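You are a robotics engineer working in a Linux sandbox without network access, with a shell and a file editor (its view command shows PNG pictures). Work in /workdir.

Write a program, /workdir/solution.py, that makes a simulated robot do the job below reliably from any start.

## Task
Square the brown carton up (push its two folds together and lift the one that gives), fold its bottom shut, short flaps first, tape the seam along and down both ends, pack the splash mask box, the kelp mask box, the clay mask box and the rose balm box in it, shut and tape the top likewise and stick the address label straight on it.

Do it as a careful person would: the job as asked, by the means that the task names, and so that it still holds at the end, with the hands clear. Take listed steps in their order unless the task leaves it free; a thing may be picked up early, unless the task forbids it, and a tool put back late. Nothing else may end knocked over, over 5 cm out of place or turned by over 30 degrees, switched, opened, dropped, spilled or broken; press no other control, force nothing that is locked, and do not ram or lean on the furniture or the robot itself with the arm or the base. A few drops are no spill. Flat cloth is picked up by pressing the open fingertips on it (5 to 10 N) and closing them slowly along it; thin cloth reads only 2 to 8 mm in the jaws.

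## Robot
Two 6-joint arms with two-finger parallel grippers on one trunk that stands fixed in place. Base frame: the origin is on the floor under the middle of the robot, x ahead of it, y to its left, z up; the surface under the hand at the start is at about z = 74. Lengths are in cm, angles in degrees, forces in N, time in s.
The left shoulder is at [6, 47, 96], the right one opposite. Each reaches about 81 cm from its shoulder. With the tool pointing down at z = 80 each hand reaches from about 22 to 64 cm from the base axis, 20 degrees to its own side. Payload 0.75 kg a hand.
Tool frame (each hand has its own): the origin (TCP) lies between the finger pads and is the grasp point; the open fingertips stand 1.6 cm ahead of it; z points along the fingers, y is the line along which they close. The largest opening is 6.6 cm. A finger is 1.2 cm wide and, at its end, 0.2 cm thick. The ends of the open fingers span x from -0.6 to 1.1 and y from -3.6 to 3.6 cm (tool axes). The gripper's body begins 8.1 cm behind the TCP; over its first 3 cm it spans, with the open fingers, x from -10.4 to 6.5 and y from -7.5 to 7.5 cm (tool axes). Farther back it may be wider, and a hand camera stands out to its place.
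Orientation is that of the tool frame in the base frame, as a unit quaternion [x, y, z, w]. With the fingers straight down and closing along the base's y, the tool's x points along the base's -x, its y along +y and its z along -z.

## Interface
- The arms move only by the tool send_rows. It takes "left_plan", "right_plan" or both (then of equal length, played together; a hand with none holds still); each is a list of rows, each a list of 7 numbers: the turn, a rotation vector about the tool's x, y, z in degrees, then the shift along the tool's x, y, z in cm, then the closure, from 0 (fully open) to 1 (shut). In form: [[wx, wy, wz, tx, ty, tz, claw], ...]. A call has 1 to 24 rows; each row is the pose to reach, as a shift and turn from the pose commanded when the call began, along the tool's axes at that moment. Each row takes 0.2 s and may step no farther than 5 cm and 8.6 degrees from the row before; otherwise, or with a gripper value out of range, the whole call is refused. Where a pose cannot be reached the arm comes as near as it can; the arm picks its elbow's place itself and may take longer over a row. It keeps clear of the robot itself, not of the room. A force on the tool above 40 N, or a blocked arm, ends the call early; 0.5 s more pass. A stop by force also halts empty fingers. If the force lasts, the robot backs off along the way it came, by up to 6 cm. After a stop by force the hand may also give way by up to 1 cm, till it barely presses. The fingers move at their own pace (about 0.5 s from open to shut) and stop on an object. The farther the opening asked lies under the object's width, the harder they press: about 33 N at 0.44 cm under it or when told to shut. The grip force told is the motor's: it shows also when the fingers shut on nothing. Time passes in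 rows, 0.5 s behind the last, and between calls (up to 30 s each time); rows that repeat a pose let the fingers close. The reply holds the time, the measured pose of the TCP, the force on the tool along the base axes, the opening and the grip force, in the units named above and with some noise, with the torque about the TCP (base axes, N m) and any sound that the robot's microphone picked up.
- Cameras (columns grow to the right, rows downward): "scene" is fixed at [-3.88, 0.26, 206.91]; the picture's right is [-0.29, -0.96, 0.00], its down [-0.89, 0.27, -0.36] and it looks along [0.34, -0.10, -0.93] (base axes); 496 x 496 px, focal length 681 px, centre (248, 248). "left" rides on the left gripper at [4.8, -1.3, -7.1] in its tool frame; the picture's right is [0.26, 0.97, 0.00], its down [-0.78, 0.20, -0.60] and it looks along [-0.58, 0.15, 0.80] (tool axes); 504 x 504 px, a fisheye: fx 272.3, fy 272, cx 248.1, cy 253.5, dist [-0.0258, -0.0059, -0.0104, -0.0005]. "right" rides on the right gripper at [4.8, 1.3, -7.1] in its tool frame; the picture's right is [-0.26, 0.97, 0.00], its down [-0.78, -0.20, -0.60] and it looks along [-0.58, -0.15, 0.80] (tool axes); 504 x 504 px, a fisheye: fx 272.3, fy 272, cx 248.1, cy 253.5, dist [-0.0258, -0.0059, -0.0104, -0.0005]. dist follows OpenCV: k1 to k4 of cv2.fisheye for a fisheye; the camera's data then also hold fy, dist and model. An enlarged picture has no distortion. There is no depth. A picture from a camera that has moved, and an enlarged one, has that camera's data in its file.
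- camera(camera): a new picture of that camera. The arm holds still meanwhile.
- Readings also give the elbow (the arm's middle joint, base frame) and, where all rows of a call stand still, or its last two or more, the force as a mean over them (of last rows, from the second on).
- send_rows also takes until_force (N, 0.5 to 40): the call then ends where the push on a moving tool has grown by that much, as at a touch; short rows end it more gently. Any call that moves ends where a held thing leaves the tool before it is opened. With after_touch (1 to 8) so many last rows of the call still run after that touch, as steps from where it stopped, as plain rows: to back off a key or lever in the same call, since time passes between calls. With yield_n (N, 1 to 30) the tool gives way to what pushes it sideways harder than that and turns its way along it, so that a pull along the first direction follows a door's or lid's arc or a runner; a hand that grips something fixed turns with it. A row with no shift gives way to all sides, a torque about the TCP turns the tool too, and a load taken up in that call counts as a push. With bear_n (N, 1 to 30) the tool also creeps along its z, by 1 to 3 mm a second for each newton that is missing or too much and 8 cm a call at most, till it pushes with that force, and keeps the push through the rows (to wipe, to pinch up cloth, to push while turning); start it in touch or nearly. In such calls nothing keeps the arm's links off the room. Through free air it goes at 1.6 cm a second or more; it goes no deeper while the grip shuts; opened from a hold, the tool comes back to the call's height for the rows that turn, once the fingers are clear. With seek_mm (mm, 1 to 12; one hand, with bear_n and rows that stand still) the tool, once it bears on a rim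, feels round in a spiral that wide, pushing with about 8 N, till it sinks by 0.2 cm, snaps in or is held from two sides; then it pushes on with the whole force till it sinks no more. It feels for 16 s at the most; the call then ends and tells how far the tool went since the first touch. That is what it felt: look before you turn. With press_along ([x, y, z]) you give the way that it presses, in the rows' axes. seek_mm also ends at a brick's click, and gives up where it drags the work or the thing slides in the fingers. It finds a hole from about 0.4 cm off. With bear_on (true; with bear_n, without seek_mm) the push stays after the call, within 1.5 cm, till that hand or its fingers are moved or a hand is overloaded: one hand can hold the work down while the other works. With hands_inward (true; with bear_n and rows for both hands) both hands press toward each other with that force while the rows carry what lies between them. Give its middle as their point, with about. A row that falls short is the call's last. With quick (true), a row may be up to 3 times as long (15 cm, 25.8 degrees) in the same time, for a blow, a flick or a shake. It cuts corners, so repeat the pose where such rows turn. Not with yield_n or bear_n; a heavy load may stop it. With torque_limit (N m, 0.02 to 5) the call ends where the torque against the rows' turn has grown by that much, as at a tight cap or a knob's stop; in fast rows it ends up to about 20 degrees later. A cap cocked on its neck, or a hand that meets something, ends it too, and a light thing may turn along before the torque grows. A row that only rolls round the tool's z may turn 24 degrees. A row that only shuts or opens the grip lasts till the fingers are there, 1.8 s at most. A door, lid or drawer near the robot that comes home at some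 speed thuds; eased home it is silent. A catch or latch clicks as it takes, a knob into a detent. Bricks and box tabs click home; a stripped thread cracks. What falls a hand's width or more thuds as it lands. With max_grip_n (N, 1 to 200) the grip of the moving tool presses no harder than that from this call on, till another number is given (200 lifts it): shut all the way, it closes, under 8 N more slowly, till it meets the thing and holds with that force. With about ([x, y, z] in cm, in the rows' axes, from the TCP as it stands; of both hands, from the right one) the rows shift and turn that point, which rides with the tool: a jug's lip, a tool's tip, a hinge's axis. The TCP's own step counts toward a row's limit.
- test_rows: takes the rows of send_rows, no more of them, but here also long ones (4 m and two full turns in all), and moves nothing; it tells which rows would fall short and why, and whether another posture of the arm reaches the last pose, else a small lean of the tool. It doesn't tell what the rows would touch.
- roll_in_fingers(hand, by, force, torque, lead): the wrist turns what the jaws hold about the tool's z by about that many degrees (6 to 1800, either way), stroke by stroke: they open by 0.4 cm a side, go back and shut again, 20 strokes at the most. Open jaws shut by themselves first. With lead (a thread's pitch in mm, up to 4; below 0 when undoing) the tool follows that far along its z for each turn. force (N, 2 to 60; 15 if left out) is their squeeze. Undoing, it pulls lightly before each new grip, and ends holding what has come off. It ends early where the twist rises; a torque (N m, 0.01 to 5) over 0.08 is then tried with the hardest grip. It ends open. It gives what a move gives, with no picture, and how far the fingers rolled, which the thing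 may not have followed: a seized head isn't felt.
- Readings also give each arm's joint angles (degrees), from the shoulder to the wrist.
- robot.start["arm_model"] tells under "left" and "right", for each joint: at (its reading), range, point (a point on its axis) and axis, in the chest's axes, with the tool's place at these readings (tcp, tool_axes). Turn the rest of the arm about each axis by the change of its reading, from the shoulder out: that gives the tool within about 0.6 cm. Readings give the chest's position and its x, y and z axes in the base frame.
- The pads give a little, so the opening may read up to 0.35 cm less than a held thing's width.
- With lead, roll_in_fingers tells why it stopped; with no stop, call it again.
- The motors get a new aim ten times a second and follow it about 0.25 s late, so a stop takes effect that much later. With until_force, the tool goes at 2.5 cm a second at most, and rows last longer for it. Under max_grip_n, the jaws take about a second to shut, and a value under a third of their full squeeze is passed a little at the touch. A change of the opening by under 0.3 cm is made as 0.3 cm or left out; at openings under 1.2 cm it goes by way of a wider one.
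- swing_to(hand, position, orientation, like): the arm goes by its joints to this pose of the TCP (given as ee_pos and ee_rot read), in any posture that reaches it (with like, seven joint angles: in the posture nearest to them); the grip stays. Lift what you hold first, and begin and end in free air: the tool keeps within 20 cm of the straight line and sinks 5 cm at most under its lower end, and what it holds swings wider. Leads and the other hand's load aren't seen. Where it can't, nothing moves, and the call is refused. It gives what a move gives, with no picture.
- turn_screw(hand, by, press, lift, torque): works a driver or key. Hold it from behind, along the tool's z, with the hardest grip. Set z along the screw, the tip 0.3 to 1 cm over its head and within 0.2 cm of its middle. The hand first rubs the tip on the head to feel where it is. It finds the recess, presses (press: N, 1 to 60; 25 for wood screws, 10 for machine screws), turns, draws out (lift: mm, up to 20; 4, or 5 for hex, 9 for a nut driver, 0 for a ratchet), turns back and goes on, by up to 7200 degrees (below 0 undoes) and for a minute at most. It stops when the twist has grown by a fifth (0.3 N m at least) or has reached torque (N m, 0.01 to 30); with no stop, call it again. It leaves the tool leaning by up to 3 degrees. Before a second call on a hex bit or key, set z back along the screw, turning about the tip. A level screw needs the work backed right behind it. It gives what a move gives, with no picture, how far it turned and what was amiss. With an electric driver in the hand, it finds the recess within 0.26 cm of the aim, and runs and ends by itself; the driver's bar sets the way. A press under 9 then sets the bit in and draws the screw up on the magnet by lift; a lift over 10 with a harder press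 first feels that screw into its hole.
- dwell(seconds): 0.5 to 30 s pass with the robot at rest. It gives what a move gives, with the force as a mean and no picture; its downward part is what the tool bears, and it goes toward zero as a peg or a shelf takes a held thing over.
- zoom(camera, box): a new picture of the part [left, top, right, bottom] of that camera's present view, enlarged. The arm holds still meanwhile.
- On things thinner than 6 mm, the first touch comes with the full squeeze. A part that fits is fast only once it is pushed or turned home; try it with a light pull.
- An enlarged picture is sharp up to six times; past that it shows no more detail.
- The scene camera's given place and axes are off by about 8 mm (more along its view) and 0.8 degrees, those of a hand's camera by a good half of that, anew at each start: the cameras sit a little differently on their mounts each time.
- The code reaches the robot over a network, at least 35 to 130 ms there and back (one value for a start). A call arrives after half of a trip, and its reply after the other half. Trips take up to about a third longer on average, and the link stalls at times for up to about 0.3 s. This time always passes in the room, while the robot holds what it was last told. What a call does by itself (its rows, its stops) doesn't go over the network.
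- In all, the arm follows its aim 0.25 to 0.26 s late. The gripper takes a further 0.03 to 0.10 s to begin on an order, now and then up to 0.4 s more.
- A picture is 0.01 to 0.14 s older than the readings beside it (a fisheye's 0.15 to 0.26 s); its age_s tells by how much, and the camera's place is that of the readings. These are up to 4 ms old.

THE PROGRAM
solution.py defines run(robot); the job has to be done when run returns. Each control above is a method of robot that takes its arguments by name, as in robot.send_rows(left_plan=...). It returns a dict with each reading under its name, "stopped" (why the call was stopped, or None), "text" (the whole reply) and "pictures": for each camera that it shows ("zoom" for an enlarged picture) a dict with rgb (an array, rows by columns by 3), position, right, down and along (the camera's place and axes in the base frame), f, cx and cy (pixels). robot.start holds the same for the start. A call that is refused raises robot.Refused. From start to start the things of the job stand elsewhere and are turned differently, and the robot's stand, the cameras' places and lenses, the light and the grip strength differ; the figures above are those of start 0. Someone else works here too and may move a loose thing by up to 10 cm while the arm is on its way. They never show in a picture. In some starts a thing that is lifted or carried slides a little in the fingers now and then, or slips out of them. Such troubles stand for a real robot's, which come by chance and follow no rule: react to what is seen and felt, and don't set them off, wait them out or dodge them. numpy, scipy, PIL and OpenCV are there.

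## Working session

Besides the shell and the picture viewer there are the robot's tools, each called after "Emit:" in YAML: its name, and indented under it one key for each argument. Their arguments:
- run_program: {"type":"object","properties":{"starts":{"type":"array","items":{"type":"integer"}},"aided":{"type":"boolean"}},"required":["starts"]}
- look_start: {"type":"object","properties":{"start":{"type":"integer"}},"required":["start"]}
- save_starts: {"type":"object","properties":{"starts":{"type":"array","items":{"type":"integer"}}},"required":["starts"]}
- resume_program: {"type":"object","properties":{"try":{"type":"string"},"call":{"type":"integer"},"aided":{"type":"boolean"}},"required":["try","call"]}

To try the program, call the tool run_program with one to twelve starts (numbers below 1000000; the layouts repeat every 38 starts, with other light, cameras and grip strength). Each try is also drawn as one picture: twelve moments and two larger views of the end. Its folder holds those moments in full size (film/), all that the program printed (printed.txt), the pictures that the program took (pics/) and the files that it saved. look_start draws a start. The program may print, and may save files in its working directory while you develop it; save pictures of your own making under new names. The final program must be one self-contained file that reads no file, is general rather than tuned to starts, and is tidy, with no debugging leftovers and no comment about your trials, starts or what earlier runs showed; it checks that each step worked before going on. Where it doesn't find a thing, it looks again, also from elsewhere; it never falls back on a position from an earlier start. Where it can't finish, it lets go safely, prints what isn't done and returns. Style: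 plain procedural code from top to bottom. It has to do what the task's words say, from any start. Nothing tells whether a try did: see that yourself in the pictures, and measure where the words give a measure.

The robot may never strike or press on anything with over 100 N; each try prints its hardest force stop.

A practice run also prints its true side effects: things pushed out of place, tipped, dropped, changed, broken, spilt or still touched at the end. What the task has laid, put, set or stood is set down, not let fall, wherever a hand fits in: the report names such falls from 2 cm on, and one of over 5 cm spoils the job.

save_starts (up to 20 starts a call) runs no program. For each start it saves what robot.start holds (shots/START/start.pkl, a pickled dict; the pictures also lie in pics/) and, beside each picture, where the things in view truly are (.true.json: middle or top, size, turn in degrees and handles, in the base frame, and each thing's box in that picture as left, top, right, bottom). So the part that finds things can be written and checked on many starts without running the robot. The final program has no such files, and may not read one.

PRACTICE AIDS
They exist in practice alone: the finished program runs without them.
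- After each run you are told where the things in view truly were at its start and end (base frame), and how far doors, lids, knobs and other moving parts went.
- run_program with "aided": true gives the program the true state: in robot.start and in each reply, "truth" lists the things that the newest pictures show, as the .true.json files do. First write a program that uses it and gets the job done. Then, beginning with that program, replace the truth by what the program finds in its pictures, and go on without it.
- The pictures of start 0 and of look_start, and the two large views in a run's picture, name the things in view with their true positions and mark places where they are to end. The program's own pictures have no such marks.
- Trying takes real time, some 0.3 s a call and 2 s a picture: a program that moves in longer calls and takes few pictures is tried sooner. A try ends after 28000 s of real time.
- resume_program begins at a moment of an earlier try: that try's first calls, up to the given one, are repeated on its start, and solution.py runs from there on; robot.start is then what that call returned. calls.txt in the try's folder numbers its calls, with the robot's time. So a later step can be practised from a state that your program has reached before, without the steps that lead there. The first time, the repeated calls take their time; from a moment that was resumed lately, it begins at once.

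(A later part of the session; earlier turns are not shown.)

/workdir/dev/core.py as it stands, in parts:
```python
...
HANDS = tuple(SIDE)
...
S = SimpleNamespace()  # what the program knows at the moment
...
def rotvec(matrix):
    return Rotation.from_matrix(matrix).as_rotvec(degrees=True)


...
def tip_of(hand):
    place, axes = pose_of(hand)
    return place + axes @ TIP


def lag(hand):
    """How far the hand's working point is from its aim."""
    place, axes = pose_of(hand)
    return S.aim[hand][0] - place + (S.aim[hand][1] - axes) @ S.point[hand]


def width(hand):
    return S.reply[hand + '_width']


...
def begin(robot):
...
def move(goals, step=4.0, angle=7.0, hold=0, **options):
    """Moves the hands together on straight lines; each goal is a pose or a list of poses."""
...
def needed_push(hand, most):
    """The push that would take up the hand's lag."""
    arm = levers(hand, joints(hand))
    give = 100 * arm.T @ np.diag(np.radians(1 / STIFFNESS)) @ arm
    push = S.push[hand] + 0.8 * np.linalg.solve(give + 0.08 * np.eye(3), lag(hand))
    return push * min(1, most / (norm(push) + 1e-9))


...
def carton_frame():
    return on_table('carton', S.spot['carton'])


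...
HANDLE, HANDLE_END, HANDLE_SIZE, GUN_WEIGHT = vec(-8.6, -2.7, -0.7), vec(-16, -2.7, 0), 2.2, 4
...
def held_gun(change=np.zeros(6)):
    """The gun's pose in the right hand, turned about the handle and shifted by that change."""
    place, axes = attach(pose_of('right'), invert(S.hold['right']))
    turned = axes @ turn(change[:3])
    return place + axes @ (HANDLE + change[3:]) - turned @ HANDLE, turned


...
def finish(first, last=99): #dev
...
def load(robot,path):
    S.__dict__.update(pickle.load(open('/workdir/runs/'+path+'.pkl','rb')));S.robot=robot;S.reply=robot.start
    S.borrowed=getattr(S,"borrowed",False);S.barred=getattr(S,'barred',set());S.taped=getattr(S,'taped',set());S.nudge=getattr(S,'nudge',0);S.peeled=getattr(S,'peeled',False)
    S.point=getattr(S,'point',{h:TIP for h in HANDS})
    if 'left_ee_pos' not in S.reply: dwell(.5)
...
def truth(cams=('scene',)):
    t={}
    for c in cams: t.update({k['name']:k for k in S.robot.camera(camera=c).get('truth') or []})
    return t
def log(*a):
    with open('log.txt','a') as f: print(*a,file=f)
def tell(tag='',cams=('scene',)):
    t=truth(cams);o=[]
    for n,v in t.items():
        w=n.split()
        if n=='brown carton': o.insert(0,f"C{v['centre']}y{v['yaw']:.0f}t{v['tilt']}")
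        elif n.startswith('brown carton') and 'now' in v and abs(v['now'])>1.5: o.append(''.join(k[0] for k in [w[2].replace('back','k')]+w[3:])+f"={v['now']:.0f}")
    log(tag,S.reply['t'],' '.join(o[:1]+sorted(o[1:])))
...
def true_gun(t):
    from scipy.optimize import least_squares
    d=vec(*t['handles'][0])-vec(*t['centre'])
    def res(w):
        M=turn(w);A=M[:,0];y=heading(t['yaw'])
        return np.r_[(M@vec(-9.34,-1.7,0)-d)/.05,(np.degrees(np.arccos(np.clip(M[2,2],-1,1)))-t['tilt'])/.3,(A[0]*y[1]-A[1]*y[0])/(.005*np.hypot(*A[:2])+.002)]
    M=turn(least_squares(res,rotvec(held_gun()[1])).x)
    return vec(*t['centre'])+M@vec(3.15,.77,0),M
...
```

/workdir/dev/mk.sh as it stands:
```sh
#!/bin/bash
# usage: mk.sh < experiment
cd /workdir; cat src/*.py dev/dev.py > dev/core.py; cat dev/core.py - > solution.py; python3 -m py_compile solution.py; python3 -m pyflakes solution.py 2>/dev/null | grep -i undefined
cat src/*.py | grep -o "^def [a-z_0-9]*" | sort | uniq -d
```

```bash
cd /workdir; cat runs/143_start247/printed.txt | head -20; ls runs/143_start247/pics | tr '\n' ' ' | cut -c1-2500; grep -n "" runs/143_start247/calls.txt | sed -n 470,520p | cut -c1-150
```

```text
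Trouble: the tape gun does not sit in the hand as it should.
Trouble: the gun slipped out of the fingers.
Trouble: the gun slipped out of the fingers.
Trouble: the tape gun cannot be taken up.
Trouble: the tape gun cannot be taken up.
Trouble: the tape gun cannot be taken up.
Not done: tape the bottom, turn the carton over, pack the boxes, fold the top shut, tape the top, stick the label on.
000_left.json 000_left.png 000_right.json 000_right.png 000_scene.json 000_scene.png 002_scene.json 002_scene.png 003_zoom.json 003_zoom.png 007_left.json 007_left.png 010_left.json 010_left.png 014_left.json 014_left.png 018_left.json 018_left.png 022_left.json 022_left.png 026_left.json 026_left.png 029_left.json 029_left.png 033_left.json 033_left.png 037_left.json 037_left.png 040_left.json 040_left.png 044_left.json 044_left.png 047_left.json 047_left.png 053_right.json 053_right.png 056_right.json 056_right.png 060_right.json 060_right.png 064_right.json 064_right.png 068_right.json 068_right.png 072_right.json 072_right.png 075_right.json 075_right.png 079_right.json 079_right.png 083_right.json 083_right.png 086_right.json 086_right.png 090_right.json 090_right.png 093_right.json 093_right.png 099_zoom.json 099_zoom.png 104_left.json 104_left.png 107_left.json 107_left.png 112_zoom.json 112_zoom.png 116_right.json 116_right.png 120_right.json 120_right.png 124_zoom.json 124_zoom.png 129_right.json 129_right.png 132_right.json 132_right.png 141_zoom.json 141_zoom.png 142_right.json 142_right.png 165_zoom.json 165_zoom.png 166_right.json 166_right.png 172_zoom.json 172_zoom.png 173_left.json 173_left.png 191_zoom.json 191_zoom.png 192_left.json 192_left.png 197_zoom.json 197_zoom.png 198_left.json 198_left.png 211_zoom.json 211_zoom.png 212_left.json 212_left.png 218_zoom.json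 218_zoom.png 219_right.json 219_right.png 235_zoom.json 235_zoom.png 236_left.json 236_left.png 237_right.json 237_right.png 244_zoom.json 244_zoom.png 245_left.json 245_left.png 246_right.json 246_right.png 263_zoom.json 263_zoom.png 264_left.json 264_left.png 265_right.json 265_right.png 271_zoom.json 271_zoom.png 272_left.json 272_left.png 273_right.json 273_right.png 303_zoom.json 303_zoom.png 304_left.json 304_left.png 305_right.json 305_right.png 311_zoom.json 311_zoom.png 312_left.json 312_left.png 314_right.json 314_right.png 346_zoom.json 346_zoom.png 347_left.json 347_left.png 348_right.json 348_right.png 370_zoom.json 370_zoom.png 371_left.json 371_left.png 372_right.json 372_right.png 399_zoom.json 399_zoom.png 400_left.json 400_left.png 401_right.json 401_right.png 438_zoom.json 438_zoom.png 439_left.json 439_left.png 440_right.json 440_right.png 477_zoom.json 477_zoom.png 478_left.json 478_left.png 479_right.json 479_right.png 485_zoom.json 485_zoom.png 486_right.json 486_right.png 511_zoom.json 511_zoom.png 512_left.json 512_left.png 513_right.json 513_right.png 
470:470 735.4 s send_rows
471:471 737.0 s send_rows
472:472 737.7 s send_rows
473:473 738.8 s send_rows
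474:474 739.6 s send_rows
475:475 744.8 s send_rows
476:476 745.5 s send_rows
477:477 751.0 s send_rows
478:478 752.5 s send_rows
479:479 753.5 s send_rows
480:480 754.2 s send_rows
481:481 755.0 s send_rows
482:482 755.8 s send_rows
483:483 758.0 s send_rows
484:484 758.9 s send_rows
485:485 760.3 s send_rows
486:486 761.3 s dwell
487:487 761.4 s zoom
488:488 761.5 s camera
489:489 762.3 s send_rows
490:490 767.5 s send_rows
491:491 771.8 s send_rows
492:492 772.5 s send_rows
493:493 775.3 s send_rows
494:494 776.1 s send_rows
495:495 777.1 s dwell
496:496 777.2 s zoom
497:497 777.3 s camera
498:498 777.4 s camera
499:499 784.1 s send_rows
500:500 784.9 s send_rows
501:501 790.3 s send_rows
502:502 793.5 s send_rows
503:503 794.6 s dwell
504:504 794.6 s zoom
505:505 794.7 s camera
506:506 795.6 s send_rows
507:507 796.3 s send_rows
508:508 797.1 s send_rows
509:509 797.9 s send_rows
510:510 799.2 s send_rows
511:511 802.2 s send_rows
512:512 803.7 s send_rows
513:513 804.9 s send_rows
514:514 806.9 s send_rows
515:515 811.9 s send_rows
516:516 813.5 s dwell
517:517 814.5 s send_rows
518:518 815.9 s send_rows
519:519 816.7 s send_rows
520:520 817.4 s send_rows
```

```bash
cd /workdir; cat dev/pics.py; ls dev; grep -n "^GUN\|^ROLLER" -A8 src/d_things.py | head -40; grep -n "def glance" -A16 src/*.py; grep -n "def view_of\|def make_view\|def take(" -A22 src/*.py | head -80
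```

```text
# pics.py RUN t0 t1 [cols] [size] [cams]: montage of the pictures taken between two times
import sys,glob,cv2,numpy as np,re,json,os
r='/workdir/runs/'+sys.argv[1];t0,t1=map(float,sys.argv[2:4]);cols=int(sys.argv[4]) if len(sys.argv)>4 else 3;size=int(sys.argv[5]) if len(sys.argv)>5 else 400;cams=sys.argv[6] if len(sys.argv)>6 else 'zlr'
calls=[l.split() for l in open(r+'/calls.txt')];fs=[]
files=sorted(glob.glob(r+'/pics/*.png'),key=lambda f:int(os.path.basename(f).split('_')[0]))
files=files[3:];T=[float(c[1]) for c in calls if c[3] in('camera','zoom')][-len(files):]
for f,t in zip(files,T):
    n,c=os.path.basename(f)[:-4].split('_')[:2]
    if t0<=t<=t1 and c[0] in cams: fs.append(f)
print([os.path.basename(f) for f in fs]);ims=[cv2.resize(cv2.imread(f),(size,size),interpolation=cv2.INTER_AREA) for f in fs][:24]
ims+=[np.zeros_like(ims[0])]*(-len(ims)%cols);cv2.imwrite('/workdir/view/a.png',np.vstack([np.hstack(ims[i:i+cols]) for i in range(0,len(ims),cols)]))
at.sh
ba.py
choose.py
col.py
core.py
dev.py
ed.py
final.py
final.sh
fitk.py
g.sh
good_142.py
hand.py
io2.py
kfit.py
kin.py
l.sh
last.sh
lay.py
layouts.pkl
lib.py
maps.py
mk.sh
mock.py
mocks.sh
mont.py
mont0.py
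off.py
pics.py
search1.py
search2.py
sheet.py
src_ctx12
src_ctx14a
src_ctx15a
src_ctx16a
src_ctx17a
src_ctx18a
src_ctx20a
src_ctx21a
src_ctx9
stress.py
sv.py
tape_util.py
54:ROLLER, ROLLER_RADIUS = vec(11.0, -5.87, 0), 1.25
55:GUN = rigid(drum(0, 0, 5.45, (-2.4, 2.4), 18), drum(0, 0, 3.9, (-2.45, 2.45), 14),
56-            drum(*ROLLER[:2], ROLLER_RADIUS, (-2.4, 2.4), 12),
57-            solid(corners((-18.65, -6), (-3.8, -1.6), (-1.2, 1.2)) + corners((-18.65, -6), (-3.3, -2.1), (-1.75, 1.75))))
58-# each thing's parts, how high its origin lies over the table, and the turns to try in looking for it
59-SHAPES = {'carton': (lying(2), 0, np.arange(-150, -29, 3.0)),
60-          'feeder': (rigid(block((-6, 6), (-5.6, 5.6), (0, 7.45))) + [(LABEL, LABEL_ON_FEEDER, np.eye(3))],
61-                     0, np.arange(-150, -29, 6.0)),
62-          'gun': (GUN, 2.9, np.arange(-60, 61, 4.0)),
63-          **{name: box_shape(size) for name, size in BOXES.items()}}
--
67:GUN_RESTS = [(0, 0), (0, 180), (-6.4, 90), (-22, -90)]  # its pitch and roll on either face and on either edge
68-STANCES = {'on its side': 0, 'on its flaps': HINGE[0] + FLAP, 'upright': HINGE[0] + CARD / 2}
69-
70-
71-def carton_shape(stance, corner, upper):
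72-    if stance == 'on its side':
73-        return lying(corner)
74-    return carton_parts(corner, upper, OPEN if stance == 'on its flaps' else SHUT)
75-
src/d_things.py:286:def glance(target, radius, *hands):
src/d_things.py-287-    dwell(0.5)
src/d_things.py-288-    return [overview(target, radius)] + [picture(hand) for hand in hands]
src/d_things.py-289-
src/d_things.py-290-
src/d_things.py-291-def other_things(height):
src/d_things.py-292-    """Hulls round the landmarks over that height that belong to none of the job's things."""
src/d_things.py-293-    points = S.landmarks[(np.abs(S.landmarks - vec(60, 0, S.table + height + 16)) < vec(40, 90, 16)).all(1)]
src/d_things.py-294-    points = points[gaps(points, others('others')) > 2]
src/d_things.py-295-    group = connected_components(np.linalg.norm(points - points[:, None], axis=2) < 7, False)[1]
src/d_things.py-296-    rim = np.array(corners((-1.5, 1.5), (-1.5, 1.5), (1.5,)))
src/d_things.py-297-    tops = [(points[group == k][:, None] + rim).reshape(-1, 3) for k in np.flatnonzero(np.bincount(group) > 3)]
src/d_things.py-298-    hulls = [np.vstack([top, top * vec(1, 1, 0) + S.table * Z]) for top in tops]
src/d_things.py-299-    return rigid(*(solid(hull[ConvexHull(hull).vertices]) for hull in hulls))
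src/d_things.py-300-
src/d_things.py-301-
src/d_things.py-302-def survey():
src/a_motion.py:228:def take(reply):
src/a_motion.py-229-    S.reply = reply
src/a_motion.py-230-    S.heard += reply.get('heard') or ''
src/a_motion.py-231-
src/a_motion.py-232-
src/a_motion.py-233-def begin(robot):
src/a_motion.py-234-    S.robot, S.reply, S.heard = robot, robot.start, ''
src/a_motion.py-235-    S.zero = {hand: np.zeros(6) for hand in HANDS}
src/a_motion.py-236-    S.mount = {camera: np.zeros(6) for camera in HANDS + ('scene',)}
src/a_motion.py-237-    S.claw, S.point = {hand: 0.0 for hand in HANDS}, {hand: TIP for hand in HANDS}
src/a_motion.py-238-    S.load, S.hold, S.packed, S.carrying, S.borrowed = {hand: [] for hand in HANDS}, {}, [], {}, False
src/a_motion.py-239-    S.table, S.shape, S.spot, S.parts, S.stuck, S.taped, S.barred = TABLE, dict(SHAPES), {}, {}, [], set(), set()
src/a_motion.py-240-    S.aim, S.order, S.lead, S.push, S.nudge, S.peeled = {}, {}, {}, {}, 0.0, False
src/a_motion.py-241-    for hand in HANDS:
src/a_motion.py-242-        forget(hand)
src/a_motion.py-243-
src/a_motion.py-244-
src/a_motion.py-245-def forget(hand):
src/a_motion.py-246-    """Takes the hand's present pose for its aim."""
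src/a_motion.py-247-    S.aim[hand], S.order[hand] = pose_of(hand), read_pose(hand, S.reply)
src/a_motion.py-248-    S.lead[hand], S.push[hand] = np.zeros(6), np.zeros(3)
src/a_motion.py-249-
src/a_motion.py-250-
```

```bash
cd /workdir; sed -n '/^STEPS\|^def recover\|^def finish\|^def run/,$p' src/l_plan.py | head -90; cat dev/mocks.sh; cat dev/at.sh; dev/mk.sh </dev/null; timeout 400 dev/mocks.sh 2>&1 | tail -20
```

```text
def recover():
    """After a mishap: frees the hands, looks at the carton, seeks what has fallen and takes a box
    that has fallen onto something down."""
    free_hands()
    if not hasattr(S, 'packings'):
        return
    see_carton(flaps=() if S.stance in ('on its side', *S.taped) else range(4))
    for name in RESTS:
        if name not in S.parts:
            seek(name)
    for name in [name for name in BOXES if name not in S.packed]:
        S.packings[name] = packings(standing(S.packing, 'upright'), S.open_carton, name, 2)
        for _ in range(3):
            if perched(name) and not shift_box(name, S.later + S.parts['carton'], packable):
                shift_box(name, S.parts['carton'])
        if perched(name):
            raise Failed(f'the {name} has fallen where the fingers cannot take it')


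STEPS = [('find the things', survey), ('plan the room', plan), ('square the carton up', square_carton),
         ('fold its bottom shut', shut_bottom), ('tape the bottom', tape_seam), ('turn the carton over', turn_over),
         ('pack the boxes', pack_boxes), ('fold the top shut', lambda: fold_flaps(S.packing)),
         ('tape the top', tape_seam), ('stick the label on', stick_label)]


def attempt(step):
    """Does a step; after a mishap it recovers and tries again."""
    failures = 0
    for tries in range(12):
        try:
            if tries:
                recover()
            step()
            return True
        except (Failed, S.robot.Refused) as trouble:
            print(f'Trouble: {trouble}.')
            log('TROUBLE', trouble, S.reply['t']); status('left'); status('right') #dev
            failures += not isinstance(trouble, Slipped)
            if failures == 4:
                break
    try:
        free_hands()
    except (Failed, S.robot.Refused) as trouble:
        print(f'Trouble in freeing the hands: {trouble}.')
    return False


def run(robot):
    begin(robot)
    return finish(0) #dev
def finish(first, last=99): #dev
    for k, (text, step) in enumerate(STEPS):
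        if not first <= k <= last: continue #dev
        log('==', k, text, S.reply['t'], 'cpu %d' % time.process_time()) #dev
        if not attempt(step):
            print('Not done: ' + ', '.join(text for text, _ in STEPS[k:]) + '.')
            return
        save(f's{k}') #dev
    park(*HANDS)
    print('The carton is packed, taped and labelled.')
#!/bin/bash
# usage: mocks.sh [flags] layouts...
cd /workdir; F=(); A=(); B=(); k=0
for a in "$@"; do if [[ $a == -* ]]; then F+=($a); fi; done
L=$(for a in "$@"; do [[ $a == -* ]] || echo $a; done); [ -z "$L" ] && L=$(seq 0 37)
echo $L | tr ' ' '\n' | OMP_NUM_THREADS=1 xargs -P2 -n3 timeout 200 python3 dev/mock.py ${F[@]} 2>&1 | sort -n | sed 's/ shifts / s/; s/ drags / d/; s/ cdrag / c/; s/ slides / l/; s/mock\.//'
#!/bin/bash
# at.sh RUN : call numbers of the saved states
cd /workdir/runs/$1; grep SAVED printed.txt | while read a n t; do echo $n $t call $(awk -v t=$t '{for(i=1;i<=NF;i++) if($i+0==t && i>1){c=$1}} END{print c}' calls.txt); done
18 OK s4 d0 c0 l4 cpu 16 
19 OK s2 d1 c2 l3 cpu 23 
20 OK s4 d0 c1 l3 cpu 18 
21 OK s8 d0 c1 l4 cpu 26 
22 OK s4 d0 c1 l4 cpu 17 
23 OK s3 d0 c1 l3 cpu 13 
24 OK s1 d0 c1 l3 cpu 10 
25 OK s4 d1 c1 l3 cpu 16 
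26 OK s4 d1 c0 l3 cpu 14 
27 OK s3 d1 c0 l3 cpu 12 
28 OK s4 d0 c0 l3 cpu 17 
29 OK s4 d0 c2 l4 cpu 23 
30 OK s4 d0 c1 l3 cpu 15 
31 OK s3 d0 c1 l3 cpu 16 
32 OK s2 d0 c0 l3 cpu 14 
33 OK s1 d0 c1 l3 cpu 11 
34 OK s4 d0 c1 l3 cpu 27 
35 OK s4 d0 c1 l4 cpu 17 
36 OK s4 d0 c1 l4 cpu 15 
37 OK s4 d0 c1 l4 cpu 13 reach l slide_carton.hug 0.2
```

```bash
cd /workdir; python3 - <<'E'
import cv2,numpy as np,glob,os
ims=[]
for r,ns in (('143_start247',['486_right','513_right','512_left','511_zoom']),):
    for n in ns: ims.append(cv2.resize(cv2.imread(f'runs/{r}/pics/{n}.png'),(500,500)))
cv2.imwrite('view/a.png',np.vstack([np.hstack(ims[:2]),np.hstack(ims[2:])]))
E
ls runs/143_start247/pics | awk -F_ '$1>480' | grep png | tr '\n' ' '
```

```text
485_zoom.png 486_right.png 511_zoom.png 512_left.png 513_right.png 536_zoom.png 537_right.png 545_zoom.png 546_left.png 547_right.png 554_zoom.png 555_right.png 581_zoom.png 582_left.png 583_right.png 586_zoom.png 590_right.png 593_right.png 596_right.png 601_zoom.png 605_left.png 608_left.png 611_left.png 615_zoom.png 619_right.png 622_right.png 625_right.png 629_zoom.png 633_right.png 637_right.png 640_right.png 646_zoom.png 647_right.png 665_zoom.png 669_right.png 672_right.png 675_right.png 682_zoom.png 683_right.png 711_zoom.png 712_left.png 713_right.png 727_zoom.png 728_left.png 729_right.png 738_zoom.png 739_left.png 740_right.png 761_zoom.png 762_left.png 763_right.png 766_zoom.png 770_right.png 774_right.png 777_right.png 793_zoom.png 794_left.png 795_right.png 809_zoom.png 810_left.png 811_right.png 
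```

View /workdir/view/a.png

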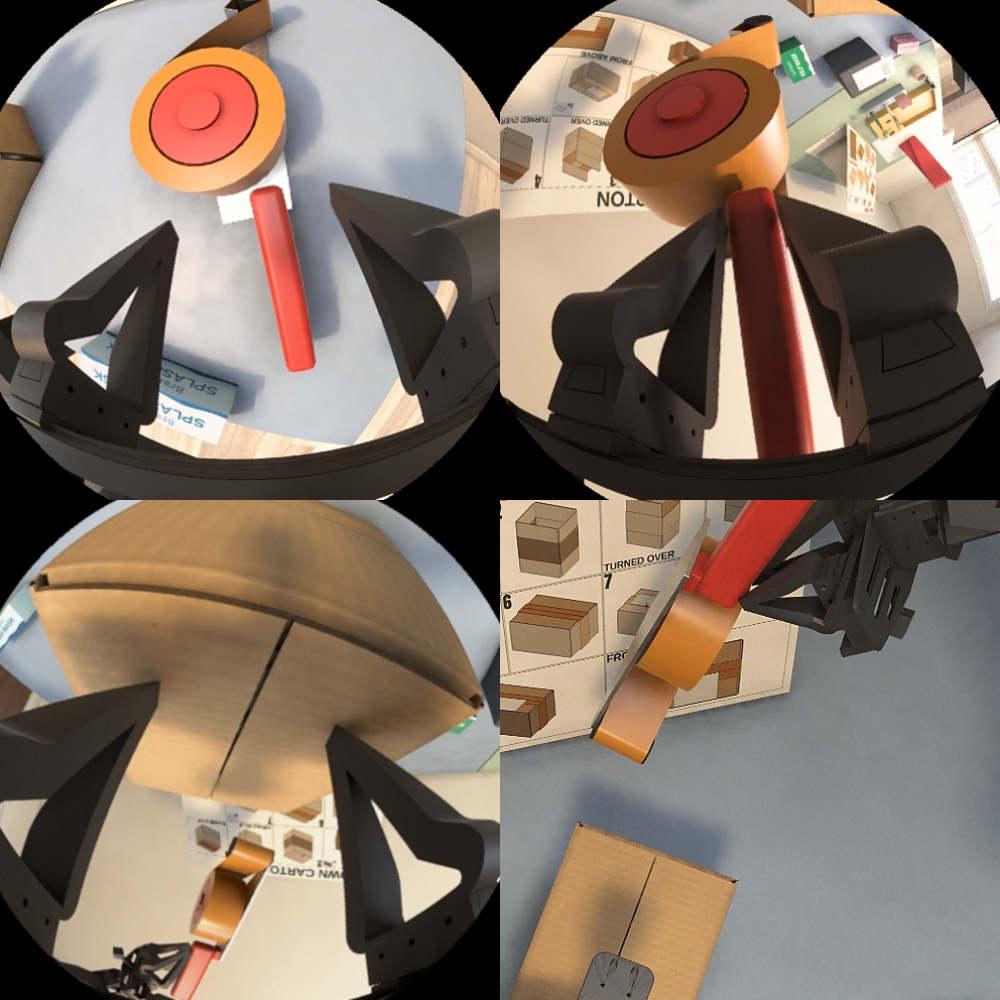

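```bash
cd /workdir; dev/mk.sh <<'E'
def run(robot):
    begin(robot);finish(0,4)
_sg=see_gun
def see_gun():
    t=truth(('scene','right','left'))
    if 'red tape gun' in t:
        c,M=true_gun(t['red tape gun']);p,A=held_gun()
        log('  TRUE gun change',rotvec(A.T@M).round(1),(A.T@(c+M@HANDLE-p)-HANDLE).round(2),'w',width('right'),S.reply.get('right_finger_force'))
    _sg()
E
```

```text
(no output)
```

Emit:
run_program:
  starts: [247,248]
  aided: true

```text
start 247: the program ran to its end; ended at 993 s after 670 calls; force stops 0; side effects: none; picture: runs/146_start247/film.png
truly, at the start (base frame, cm): brown carton middle [34.6, -9.3, 74.2], turned -66.0 degrees; splash mask box middle [33.9, 9.0, 76.3], turned 12.0 degrees; brown carton inside top [30.0, -11.3, 81.8], turned -66.0 degrees; kelp mask box middle [63.2, 16.5, 75.8], turned -105.0 degrees; clay mask box middle [31.2, 17.9, 76.3], turned 22.0 degrees; rose balm box middle [34.2, 29.3, 75.6], turned -23.0 degrees; address label middle [48.0, 25.5, 81.5], turned -96.0 degrees; label feeder middle [50.6, 25.2, 77.7], turned -96.0 degrees; brown carton left wall middle [33.1, -6.1, 74.8], turned to 2.0 degrees (shut 90.0, open 0.0); brown carton left bottom flap middle [24.9, -9.8, 74.8], turned to 0.0 degrees (shut 90.0, open 0.0); brown carton front bottom flap middle [26.0, -13.1, 74.2], turned to 0.0 degrees (shut 90.0, open 0.0); brown carton left top flap middle [41.3, -2.4, 74.8], turned to 0.0 degrees (shut 90.0, open 0.0); brown carton front top flap middle [43.1, -5.5, 74.2], turned to 0.0 degrees (shut 90.0, open 0.0); brown carton back wall middle [40.7, -23.0, 75.1], turned to 178.0 degrees (shut 90.0, open 0.0); brown carton back bottom flap middle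 [32.1, -26.8, 75.1], turned to 0.0 degrees (shut 90.0, open 0.0); brown carton back top flap middle [49.2, -19.1, 75.1], turned to 0.0 degrees (shut 90.0, open 0.0)
truly, at the end (base frame, cm): brown carton middle [35.1, -16.4, 87.1], turned -35.0 degrees; splash mask box middle [25.6, -44.8, 76.3], turned 89.0 degrees; brown carton inside top [39.4, -10.1, 92.1], turned -35.0 degrees; kelp mask box middle [59.0, 12.1, 75.8], turned -108.0 degrees; clay mask box middle [25.9, 21.1, 76.3], turned -122.0 degrees; rose balm box middle [34.2, 29.3, 75.6], turned -23.0 degrees; address label middle [48.0, 25.5, 81.5], turned -96.0 degrees; white clay brush middle [49.5, 51.7, 81.0], turned -90.0 degrees; pink massage stone middle [43.2, 51.8, 78.5], turned -90.0 degrees; kelp oil vial middle [29.7, 54.2, 76.8], turned -90.0 degrees; jade face roller middle [55.1, 51.8, 80.8], turned -90.0 degrees; small pink bowl middle [33.2, 46.7, 75.8], turned -90.0 degrees; drying stand middle [48.7, 51.7, 75.5], turned -90.0 degrees; red tape gun middle [47.5, -47.4, 76.9], turned 28.0 degrees
truly, parts that move: brown carton left wall turns from 90 (shut) to 0 (open) degrees: 2 at the start, 2 to 135 on the way, 89.6 at the end; brown carton left bottom flap turns from 90 (shut) to 0 (open) degrees: 0 at the start, 0 to 150.8 on the way, 90.3 at the end; brown carton front bottom flap turns from 90 (shut) to 0 (open) degrees: 0 at the start, -39.8 to 90.7 on the way, 90.2 at the end; brown carton left top flap turns from 90 (shut) to 0 (open) degrees: 0 at the start, 0 to 0 on the way, 0 at the end; brown carton front top flap turns from 90 (shut) to 0 (open) degrees: 0 at the start, -0.5 to 3.9 on the way, -0.2 at the end; brown carton back wall turns from 90 (shut) to 0 (open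) degrees: 178 at the start, 45 to 178 on the way, 90.4 at the end; brown carton back bottom flap turns from 90 (shut) to 0 (open) degrees: 0 at the start, -49.7 to 90.7 on the way, 90.3 at the end; brown carton back top flap turns from 90 (shut) to 0 (open) degrees: 0 at the start, -1.4 to 2.5 on the way, 2.1 at the end
SAVED s0 190.7
SAVED s1 196.9
SAVED s2 589.6
SAVED s3 813.5
SAVED s4 985.5
The carton is packed, taped and labelled.

start 248: the program ran to its end; ended at 888 s after 617 calls; force stops 0; side effects: none; picture: runs/146_start248/film.png
truly, at the start (base frame, cm): brown carton middle [54.2, -19.6, 74.2], turned -81.0 degrees; splash mask box middle [34.8, 6.1, 76.3], turned 108.0 degrees; brown carton inside top [49.3, -20.4, 81.8], turned -81.0 degrees; kelp mask box middle [51.7, 7.5, 75.8], turned -4.0 degrees; clay mask box middle [45.9, 19.2, 76.3], turned -11.0 degrees; rose balm box middle [32.6, 21.9, 75.6], turned -93.0 degrees; address label middle [59.3, 20.0, 81.5], turned -81.0 degrees; brown carton left bottom flap middle [44.7, -17.6, 74.8], turned to 0.0 degrees (shut 90.0, open 0.0); brown carton front bottom flap middle [44.9, -21.1, 74.2], turned to 0.0 degrees (shut 90.0, open 0.0); brown carton back bottom flap middle [47.4, -35.9, 75.1], turned to 0.0 degrees (shut 90.0, open 0.0); bamboo tray middle [47.7, 65.2, 75.5], turned -90.0 degrees; kelp oil vial middle [34.7, 49.2, 76.8], turned -90.0 degrees; brown carton left wall middle [53.6, -16.1, 74.8], turned to 2.0 degrees (shut 90.0, open 0.0); brown carton back wall middle [56.7, -34.4, 75.1], turned to 178.0 degrees (shut 90.0, open 0.0); pink massage stone middle [48.2, 46.8, 78.5], turned -90.0 degrees; white clay brush middle [54.5, 46.7, 81.0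], turned -90.0 degrees
truly, at the end (base frame, cm): brown carton middle [35.8, -16.4, 87.1], turned -33.0 degrees; splash mask box middle [29.5, -24.5, 76.3], turned -90.0 degrees; brown carton inside top [39.9, -9.9, 92.1], turned -33.0 degrees; kelp mask box middle [44.8, 28.0, 75.8], turned -180.0 degrees; clay mask box middle [30.7, -39.7, 76.3], turned 89.0 degrees; rose balm box middle [32.6, 21.9, 75.6], turned -93.0 degrees; address label middle [59.3, 20.0, 81.5], turned -81.0 degrees; kelp oil vial middle [34.7, 49.2, 76.8], turned -90.0 degrees; pink massage stone middle [48.2, 46.8, 78.5], turned -90.0 degrees; white clay brush middle [54.5, 46.7, 81.0], turned -90.0 degrees; red tape gun middle [48.2, -55.9, 76.9], turned -6.0 degrees; small pink bowl middle [38.2, 41.7, 75.8], turned -90.0 degrees; bamboo tray middle [47.7, 65.2, 75.5], turned -90.0 degrees; jade face roller middle [60.1, 46.8, 80.8], turned -90.0 degrees; drying stand middle [53.7, 46.7, 75.5], turned -90.0 degrees
truly, parts that move: brown carton left bottom flap turns from 90 (shut) to 0 (open) degrees: 0 at the start, -1.5 to 149.7 on the way, 90.9 at the end; brown carton front bottom flap turns from 90 (shut) to 0 (open) degrees: 0 at the start, -35.4 to 90.6 on the way, 90.2 at the end; brown carton back bottom flap turns from 90 (shut) to 0 (open) degrees: 0 at the start, -53.2 to 90.6 on the way, 90.3 at the end; brown carton left wall turns from 90 (shut) to 0 (open) degrees: 2 at the start, 2 to 135 on the way, 88.4 at the end; brown carton back wall turns from 90 (shut) to 0 (open) degrees: 178 at the start, 45 to 178 on the way, 91.6 at the end; brown carton left top flap turns from 90 (shut) to 0 (open) degrees: 0 at the start, 0 to 0 on the way, 0 at the end; brown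 carton front top flap turns from 90 (shut) to 0 (open) degrees: 0 at the start, -0.8 to 5.4 on the way, -0.1 at the end; brown carton back top flap turns from 90 (shut) to 0 (open) degrees: 0 at the start, -0.6 to 3 on the way, 2 at the end
SAVED s0 190.1
SAVED s1 195.5
SAVED s2 477.8
SAVED s3 703.5
SAVED s4 881.0
The carton is packed, taped and labelled.
```

```bash
cd /workdir; for s in 247 248; do echo == $s; sed -n '/^== 3/,$p' runs/146_start$s/log.txt | cut -c1-190 | grep -v "^-\?[0-9.]* [0-9.]* -\?[0-9]* r" ; done
```

```text
== 247
== 3 fold its bottom shut 589.6 cpu 150
pinched t605.2 l tip[31.65 -5.35 89.86] lag[-0.35 -0.01 -0.25] r[-0.1 -0.3  0.4] push[0. 0. 0.] F[-0.3  0.2  0.9] w0.23 q[  71.   35.  114. -158.   58.   82.] 
down t615.4 l tip[41.69 -2.81 96.99] lag[-0.36  0.11 -0.9 ] r[-1.1 -0.9  0. ] push[0. 0. 0.] F[-1.6  1.6  4.8] w0.23 q[ 63.  29.  74. -35.  46.  55.] 
 615.4 C[35.5, -16.9, 87.6]y-25t90 kw=95 lw=85 rw=85
see 626.6 [ 39.35 -10.08 -26.09] corner 83.8 [-1. -1. -1.  1.] 0.58
   true 626.6 C[35.3, -16.8, 87.1]y-26t90 kw=96 lw=84 rw=84
crease spreading_way ['4.4', '3.8']
bent t646.7 l tip[48.19  2.58 97.32] lag[-0.42 -0.47 -0.11] r[ 0.3 -0.3  0.1] push[ 5.  4. -4.] F[-0.9 -6.3  2.6] w6.6 q[ 51.  32.  64. -17.  55.  31.] 
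 t646.7 r tip[ 30.82 -22.15  97.31] lag[ 0.12 -0.12 -0.11] r[ 0.3 -0.8  0.7] push[-2.5 -2.5 -3.9] F[5.5 6.8 1.7] w6.6 q[29. 11. 96. 26. 92. 51.] 
 646.7 C[34.0, -16.2, 87.1]y-39t90 fbf=-39 kbf=-49 kw=92 lw=88 rw=88
see 661.9 [ 38.82 -10.6  -38.65] corner 88.5 [-22.  -1. -26.   1.] 0.60
   true 661.9 C[33.9, -16.7, 87.1]y-39t90 fbf=-20 kbf=-26 kw=92 lw=88 rw=88
crease short_way ['2.5', '2.5']
bent t693.4 l tip[32.58 -5.64 88.4 ] lag[ 0.05 -0.    0.23] r[0.2 0.4 0.1] push[-0.6 -0.  -3.2] F[ 3.7 -6.   1.6] w0.0 q[  65.   46.   50.   -4.   76. -153.] 
 t693.4 r tip[ 45.09 -15.57  88.58] lag[-0.07  0.01  0.05] r[-0.4 -0.3 -0.4] push[ 0.7 -2.7 -3.6] F[-2.3  1.   2.7] w0.0 q[35. 35. 69.  9. 79. 72.] 
 693.4 C[34.0, -16.8, 87.1]y-39t90 fbf=-20 kbf=-26 kw=91 lbf=149 lw=89 rbf=146 rw=89
see 740.9 [ 38.9  -10.79 -39.11] corner 89.1 [-21.  91. -27.  88.] 0.63
   true 740.9 C[34.1, -16.8, 87.1]y-39t90 fbf=-20 kbf=-26 kw=91 lbf=90 lw=89 rbf=92 rw=89
crease long_way ['5.4', '6.4']
bent t767.1 l tip[39.68 -9.45 93.05] lag[ 0.87  0.7  -0.81] r[-0.6 -0.3 -0.8] push[ 1.6  3.8 -5.9] F[-6.   2.  15.4] w0.0 q[59. 38. 64. -1. 39. 24.] 
 t767.1 r tip[ 37.34 -12.53  92.83] lag[-0.09 -0.3  -0.6 ] r[ 0.3 -1.5  0.3] push[ -0.5  -2.4 -10.5] F[-0.2  2.5 16. ] w0.0 q[ 38.   9. 107.  30.  43.  55.] 
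 767.1 C[34.5, -16.6, 87.1]y-36t90 fbf=91 ftf=3 kbf=91 kw=90 lbf=96 lw=90 rbf=96 rw=90
see 811.1 [ 39.1  -10.   -35.18] corner 89.7 [53. 90. 53. 89.] 0.61
   true 811.1 C[34.7, -16.4, 87.1]y-35t90 fbf=54 kbf=54 kw=90 lbf=90 lw=90 rbf=92 rw=90
== 4 tape the bottom 813.5 cpu 155
confirm 828.1 gun True [ 49.7  -44.55  28.13] d [ 0.02  0.01 -0.1 ] 0.71
gripped t836.1 r tip[ 44.44 -50.41  74.58] lag[-0.15 -0.09  0.2 ] r[-0.3  0.2  0.3] push[0. 0. 0.] F[-0.9  0.   0.2] w2.18 q[-17.  25. 131.  86.  21.  54.] 
drooped 14 t838.0 r tip[ 44.38 -50.27  79.85] lag[-0.03 -0.42  0.12] r[-0.3 -0.1  0.5] push[0. 0. 2.] F[-0.1 -0.4 -4.5] w2.18 q[-16.  15. 132.  63.  23.  78.] 
32.2 t840.5 r tip[ 44.49 -50.19  90.86] lag[-0.18 -0.37 -0.15] r[ 0.1 -0.2  0.2] push[0. 0. 4.] F[ 0.2 -0.1 -5.8] w2.18 q[-16.  -2. 126.  34.  39. 111.] 
holding t862.3 l tip[33.92 -6.25 93.13] lag[-0.14 -0.    0.05] r[-0.   0.2  0. ] push[  0.   0. -16.] F[ 2.1 -1.8 15. ] w6.53 q[ 68.  33.  69. -20.  53.  41.] 
 862.3 C[34.7, -16.3, 87.2]y-35t90 fbf=90 kbf=90 ktf=2 kw=90 lbf=90 lw=90 rbf=92 rw=90
  TRUE gun change [-1.3  3.6  1. ] [-0.33 -0.07  0.81] w 2.18 32.7
  gun fit [-0.92  3.85  0.4   0.33 -0.04  0.52] 0.67
  ! 899.8 {'heard': 'rip, rip'}
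  ! 923.2 {'heard': 'snap'}
heard 3 4 ripripripripripripripripriprip, ripripripripsnap
confirm 958.3 gun True [ 50.42 -44.61  28.11] d [ 0.74 -0.05 -0.12] 0.74
see 974.3 [ 39.36  -9.96 -34.46] corner 89.9 [90. 90. 90. 90.] 0.45
   true 974.3 C[35.1, -16.4, 87.1]y-35t90 fbf=90 kbf=90 kw=90 lbf=90 lw=90 rbf=91 rw=90
strip [0.03 0.32] 0.50
== 248
== 3 fold its bottom shut 477.8 cpu 119
pinched t492.6 l tip[ 38.9  -13.74  89.63] lag[ 0.02 -0.1   0.04] r[ 0.3 -0.7  0.3] push[0. 0. 0.] F[ 0.6 -0.1  0.7] w0.24 q[  67.   49.   84. -153.   44.   74.] 
down t501.1 l tip[41.38 -2.68 96.73] lag[-0.11 -0.   -0.58] r[-0.8 -0.3 -0.1] push[0. 0. 0.] F[ 0.  -0.2  2.4] w0.24 q[ 66.  26.  89. -74.  36.  94.] 
 501.1 C[36.8, -17.4, 87.4]y-25t90 kw=93 lw=87 rw=87
see 513.4 [ 40.02 -10.17 -22.61] corner 87.1 [-1. -0. -1. -1.] 0.58
   true 513.4 C[36.7, -17.1, 87.1]y-23t90 kw=93 lw=87 rw=87
crease spreading_way ['4.4', '3.1']
bent t533.9 l tip[50.35  5.46 97.57] lag[-2.67 -2.96 -0.3 ] r[ 0.7 -0.6  3.5] push[ 5.6  3.8 -2.8] F[ 1.1 -1.5  0.6] w6.54 q[ 49.  31.  64. -20.  57.  36.] 
 t533.9 r tip[ 32.42 -23.61  97.32] lag[-0.06  0.76 -0.05] r[-0.5 -0.6  0.1] push[-1.9 -4.3 -1.6] F[-0.1 -0.2  0.8] w6.61 q[27. 14. 92. 24. 96. 47.] 
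 533.9 C[34.2, -18.4, 87.0]y-33t83 fbf=-14 ftf=2 kbf=-23 kw=92 lw=88 rw=88
see 549.7 [ 39.26 -11.02 -34.15] corner 87.6 [-15.  -1. -17.  -1.] 0.58
   true 549.7 C[34.7, -17.3, 87.1]y-34t90 fbf=-14 kbf=-18 kw=92 lw=88 rw=88
crease short_way ['2.5', '2.6']
bent t581.2 l tip[32.55 -6.65 88.43] lag[0.14 0.09 0.26] r[-0.   0.4 -0. ] push[-0.9  1.2 -3.2] F[ 2.8 -3.1  2.1] w0.0 q[  66.   48.   46.   -5.   77. -148.] 
 t581.2 r tip[ 45.83 -15.55  88.66] lag[-0.01  0.08  0.04] r[-0.3 -0.5  0.1] push[ 1.4 -1.7 -0.9] F[-4.7 -0.1  2.1] w0.0 q[34. 37. 66.  9. 81. 67.] 
 581.2 C[34.8, -17.3, 87.1]y-35t90 fbf=-14 kbf=-18 kw=91 lbf=148 lw=89 rbf=146 rw=89
see 628.2 [ 39.36 -11.04 -35.18] corner 89.0 [-15.  91. -18.  90.] 0.60
   true 628.2 C[34.8, -17.3, 87.1]y-35t90 fbf=-14 kbf=-18 kw=91 lbf=91 lw=89 rbf=92 rw=89
crease long_way ['5.3', '7.0']
bent t657.0 l tip[39.98 -9.56 93.08] lag[ 0.88  0.66 -0.78] r[-0.2 -0.6 -1.1] push[ 1.1  5.  -6.6] F[-5.1  0.5 12.9] w0.0 q[60. 38. 63. -6. 40. 31.] 
 t657.0 r tip[ 37.98 -12.9   92.95] lag[-0.13 -0.28 -0.65] r[ 0.6 -0.9  0.3] push[-3.4 -1.9 -7.3] F[ 2.2  1.4 16.7] w0.0 q[ 36.  11. 105.  32.  47.  49.] 
 657.0 C[35.2, -16.6, 87.1]y-34t90 fbf=90 ftf=4 kbf=90 kw=90 lbf=93 lw=90 rbf=93 rw=90
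see 701.1 [ 39.79 -10.15 -33.65] corner 88.8 [53. 93. 53. 91.] 0.59
   true 701.1 C[35.4, -16.4, 87.1]y-34t90 fbf=53 ftf=2 kbf=54 kw=92 lbf=91 lw=88 rbf=92
== 4 tape the bottom 703.5 cpu 124
confirm 718.4 gun True [ 52.14 -55.21  -6.41] d [ 0.01  0.04 -0.3 ] 0.72
gripped t724.7 r tip[ 43.83 -56.98  74.55] lag[ 0.12 -0.02  0.07] r[0.1 0.  0.1] push[0. 0. 0.] F[-1.1 -0.1  0.8] w2.2 q[-16.  24. 124.   9.  17. 162.] 
drooped 29 t726.7 r tip[ 43.73 -57.2   84.62] lag[0.2  0.14 0.24] r[-0.4  0.3  0.1] push[0. 0. 2.] F[-0.3  0.4 -5.7] w2.2 q[-16.   9. 121.   4.  35. 167.] 
32.1 t728.7 r tip[ 43.85 -57.12  90.61] lag[ 0.1   0.06 -0.21] r[-0.5 -0.5  0.1] push[0. 0. 4.] F[ 0.4 -0.1 -5.8] w2.17 q[-16.   2. 117.   3.  46. 168.] 
holding t752.6 l tip[34.72 -6.37 93.06] lag[-0.34 -0.18  0.18] r[0.  0.  0.3] push[  0.   0. -16.] F[ 1.3 -3.4 15.4] w6.47 q[ 68.  34.  66. -21.  55.  43.] 
 752.6 C[35.4, -16.2, 87.2]y-34t90 fbf=90 kbf=90 kw=92 lbf=91 lw=88 rbf=92 rw=88
  TRUE gun change [-0.9  2.7  0.3] [-0.15 -0.19  0.7 ] w 2.17 32.2
  gun fit [-0.05  2.97 -0.67  0.31  0.12  0.62] 0.62
  ! 817.5 {'heard': 'snap'}
heard 4 4 ripripripripripripripripripripripripripripsnap
confirm 853.5 gun True [ 52.15 -55.31  -6.21] d [ 0.02 -0.06 -0.1 ] 0.71
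see 869.6 [ 40.1  -10.05 -32.81] corner 88.7 [90. 90. 90. 90.] 0.44
   true 869.6 C[35.8, -16.4, 87.1]y-33t90 fbf=90 kbf=90 kw=92 lbf=91 lw=88 rbf=92 rw=88
strip [0.03 0.13] 0.49
```

```bash
cd /workdir; sed -n '/^def lag/,$p' src/a_motion.py; dev/at.sh 146_start248; awk '$2>505 && $2<552' runs/146_start248/calls.txt | tr '\n' ';'
```

```text
def lag(hand):
    """How far the hand's working point is from its aim."""
    place, axes = pose_of(hand)
    return S.aim[hand][0] - place + (S.aim[hand][1] - axes) @ S.point[hand]


def width(hand):
    return S.reply[hand + '_width']


def take(reply):
    S.reply = reply
    S.heard += reply.get('heard') or ''


def begin(robot):
    S.robot, S.reply, S.heard = robot, robot.start, ''
    S.zero = {hand: np.zeros(6) for hand in HANDS}
    S.mount = {camera: np.zeros(6) for camera in HANDS + ('scene',)}
    S.claw, S.point = {hand: 0.0 for hand in HANDS}, {hand: TIP for hand in HANDS}
    S.load, S.hold, S.packed, S.carrying, S.borrowed = {hand: [] for hand in HANDS}, {}, [], {}, False
    S.table, S.shape, S.spot, S.parts, S.stuck, S.taped, S.barred = TABLE, dict(SHAPES), {}, {}, [], set(), set()
    S.aim, S.order, S.lead, S.push, S.nudge, S.peeled = {}, {}, {}, {}, 0.0, False
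    for hand in HANDS:
        forget(hand)


def forget(hand):
    """Takes the hand's present pose for its aim."""
    S.aim[hand], S.order[hand] = pose_of(hand), read_pose(hand, S.reply)
    S.lead[hand], S.push[hand] = np.zeros(6), np.zeros(3)


def order_for(hand, q, lead, push):
    """The pose to command so that the soft joints come to q while the working point gives that push."""
    return forward(hand, q - S.zero[hand] + lead + levers(hand, q) @ push / STIFFNESS)


def between(a, b, n):
    swing = rotvec(b[1] @ a[1].T)
    return [(a[0] + (b[0] - a[0]) * k / n, turn(swing * k / n) @ a[1]) for k in range(1, n + 1)]


def count_steps(a, b, step, angle):
    return max(1, int(np.ceil(max(norm(b[0] - a[0]) / step, norm(rotvec(b[1] @ a[1].T)) / angle) - 1e-6)))


def send(paths, claws=None, pushes=None, **options):
    """Plays a list of poses for each hand together; pushes are eased in. False if it was stopped."""
    n = max(len(path) for path in paths.values())
    S.claw.update(claws or {})
    rows = {hand: [] for hand in paths}
    last = {hand: (inverse(hand, S.aim[hand]), S.order[hand]) for hand in paths}
    for k in range(n):
        now = {}
        for hand, path in paths.items():
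            q = inverse(hand, path[min(k, len(path) - 1)])
            S.lead[hand] = np.clip(S.lead[hand] + 3 * (q - last[hand][0]), -FRICTION, FRICTION)
            if pushes and hand in pushes:
                S.push[hand] = S.push[hand] + (pushes[hand] - S.push[hand]) / (n - k)
            now[hand] = q, order_for(hand, q, S.lead[hand], S.push[hand])
        parts = max(count_steps(last[hand][1], now[hand][1], 4.9, 8.5) for hand in paths)
        for hand in paths:
            rows[hand] += between(last[hand][1], now[hand][1], parts)
        last = now
    for first in range(0, len(next(iter(rows.values()))), 24):
        plans, batch = {}, {hand: rows[hand][first:first + 24] for hand in paths}
        for hand in paths:
            place, axes = S.order[hand]
            plans[hand + '_plan'] = [[*rotvec(axes.T @ a).tolist(), *(axes.T @ (p - place)).tolist(),
                                      float(S.claw[hand])] for p, a in batch[hand]]
        take(S.robot.send_rows(**plans, **options))
        S.order.update({hand: batch[hand][-1] for hand in paths})
        stopped = S.reply['stopped'] or any('out of reach' in key for key in S.reply)
        for hand in HANDS if stopped else ():
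            forget(hand)
        for hand, name in S.carrying.items():
            if width(hand) < 1 or 'left the tool' in str(stopped):
                raise Slipped(f'the {name} slipped out of the fingers')
        if stopped:
            return False
    S.aim.update({hand: path[-1] for hand, path in paths.items()})
    return True


def move(goals, step=4.0, angle=7.0, hold=0, **options):
    """Moves the hands together on straight lines; each goal is a pose or a list of poses."""
    goals = {hand: goal if isinstance(goal, list) else [goal] for hand, goal in goals.items()}
    paths = {hand: [S.aim[hand]] for hand in goals}
    for poses in zip(*goals.values()):
        n = max(count_steps(path[-1], pose, step, angle) for path, pose in zip(paths.values(), poses))
        for path, pose in zip(paths.values(), poses):
            path += between(path[-1], pose, n)
    return send({hand: path[1:] + path[-1:] * hold for hand, path in paths.items()}, **options)


def shifted(pose, by):
    return pose[0] + by, pose[1]


def shift(hand, by, **options):
    return move({hand: shifted(S.aim[hand], by)}, **options)


def grip(hand, claw, force=200):
    send({hand: [S.aim[hand]]}, {hand: claw}, max_grip_n=force)


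def dwell(seconds):
    take(S.robot.dwell(seconds=seconds))


def settle(*hands, within=0.15, tries=3):
    """Takes up the lag of hands that stand in free air."""
    for _ in range(tries):
        off = [hand for hand in hands if norm(lag(hand)) > within
               or norm(rotvec(S.aim[hand][1] @ pose_of(hand)[1].T)) > 0.8]
        if not off:
            return
        for hand in off:
            q = inverse(hand, pose_of(hand))
            S.order[hand] = order_for(hand, q, S.lead[hand], S.push[hand])
            rest = inverse(hand, S.aim[hand]) - q
            S.lead[hand] = np.where(np.abs(rest) > 0.08, FRICTION * np.sign(rest), S.lead[hand])
        send({hand: [S.aim[hand]] for hand in off})


def go(goals, **options):
    """Moves through free air and ends on the spot; an arm that falls short on the way goes on once more."""
    if not move(goals, **options) and (S.reply['stopped'] or not move(goals, **options)):
        raise Failed('a hand met something on its way')
    settle(*goals)


def needed_push(hand, most):
    """The push that would take up the hand's lag."""
    arm = levers(hand, joints(hand))
    give = 100 * arm.T @ np.diag(np.radians(1 / STIFFNESS)) @ arm
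    push = S.push[hand] + 0.8 * np.linalg.solve(give + 0.08 * np.eye(3), lag(hand))
    return push * min(1, most / (norm(push) + 1e-9))


def work(goals, most, step=1.0, angle=5.0, snags=0):
    """Follows lists of poses against a load, with the push that it takes but `most` at the most.
    It goes on past so many stops."""
    for poses in zip(*goals.values()):
        snags -= not move(dict(zip(goals, poses)), step, angle, pushes={h: needed_push(h, most) for h in goals})
        if snags < 0:
            return False
    return True


def ease(*hands):
    """Takes the push off."""
    send({hand: [S.aim[hand]] * 2 for hand in hands}, pushes={hand: np.zeros(3) for hand in hands})


def joint_path(hand, postures):
    """The poses on the way from the hand's aim through these postures, straight in the joints."""
    path, a = [], inverse(hand, S.aim[hand])
    for b in postures:
        n, part = 0, None
        while not part or any(count_steps(p, q, 4.2, 7.5) > 1 for p, q in zip(part, part[1:])):
            n += 1 + n // 4
            part = [forward(hand, a + (b - a) * k / n) for k in range(n + 1)]
        path, a = path + part[1:], b
    return path


def swing(postures):
    """Goes through free air by the joints; each hand has a list of postures."""
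    if not send({hand: joint_path(hand, own) for hand, own in postures.items()}):
        raise Failed('a hand met something on its way')
s0 190.1 call 111
s1 195.5 call 112
s2 477.8 call 333
s3 703.5 call 468
s4 881.0 call 615
351 507.6 s send_rows;352 508.6 s send_rows;353 511.6 s send_rows;354 512.4 s send_rows;355 513.4 s dwell;356 513.5 s zoom;357 513.6 s camera;358 513.7 s camera;359 514.5 s camera;360 515.3 s send_rows;361 518.1 s send_rows;362 518.9 s send_rows;363 522.5 s send_rows;364 524.0 s send_rows;365 524.8 s send_rows;366 525.6 s send_rows;367 526.4 s send_rows;368 527.6 s send_rows;369 528.4 s send_rows;370 529.1 s send_rows;371 529.9 s send_rows;372 530.8 s send_rows;373 531.5 s send_rows;374 532.3 s send_rows;375 533.1 s send_rows;376 533.9 s send_rows;377 533.9 s camera;378 537.5 s dwell;379 538.5 s send_rows;380 540.9 s send_rows;381 543.7 s send_rows;382 544.5 s send_rows;383 547.8 s send_rows;384 548.6 s send_rows;385 549.7 s dwell;386 549.7 s zoom;387 549.8 s camera;388 549.9 s camera;389 550.8 s camera;
```

```bash
cd /workdir; grep -n "def shut_bottom" -A14 src/*.py | cut -c1-170; cat > /tmp/exp_spread.py <<'E'
def work(goals, most, step=1.0, angle=5.0, snags=0):
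    for poses in zip(*goals.values()):
        snags -= not move(dict(zip(goals, poses)), step, angle, pushes={h: needed_push(h, most) for h in goals})
        if len(goals)>1:
            f=carton_frame()
            log(' '.join(f"{h[0]} tip{(f[1].T@(tip_of(h)-f[0])).round(1)} lag{(f[1].T@lag(h)).round(1)} push{(f[1].T@S.push[h]).round(1)}" for h in HANDS)); tell('    ')
            if CAMS: [S.robot.camera(camera=h) for h in HANDS]
        if snags < 0:
            return False
    return True
class Stop(Exception): pass
def run(robot):
    load(robot,STATE)
    global short_way
    def short_way(*a): raise Stop
    try: finish(3,3)
    except Stop: pass
E
(echo "STATE='146_start248/s2';CAMS=1"; cat /tmp/exp_spread.py) | dev/mk.sh
```

```text
src/l_plan.py:134:def shut_bottom():
src/l_plan.py-135-    if S.stance == 'on its side':
src/l_plan.py-136-        stand_carton(S.taping - SPIN)
src/l_plan.py-137-    if make_room(S.later, []):
src/l_plan.py-138-        raise Failed('there is no room to work')
src/l_plan.py-139-    fold_flaps(S.taping)
src/l_plan.py-140-
src/l_plan.py-141-
src/l_plan.py-142-def free_hands():
src/l_plan.py-143-    """Lifts both hands clear and puts down what they still hold."""
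src/l_plan.py-144-    dwell(1)
src/l_plan.py-145-    for hand, name in list(S.carrying.items()):
src/l_plan.py-146-        if width(hand) < 1:
src/l_plan.py-147-            S.spot[name] = attach(pose_of(hand), invert(S.hold[hand]))[0] * vec(1, 1, 0)
src/l_plan.py-148-            let_go(hand, 0.75)
```

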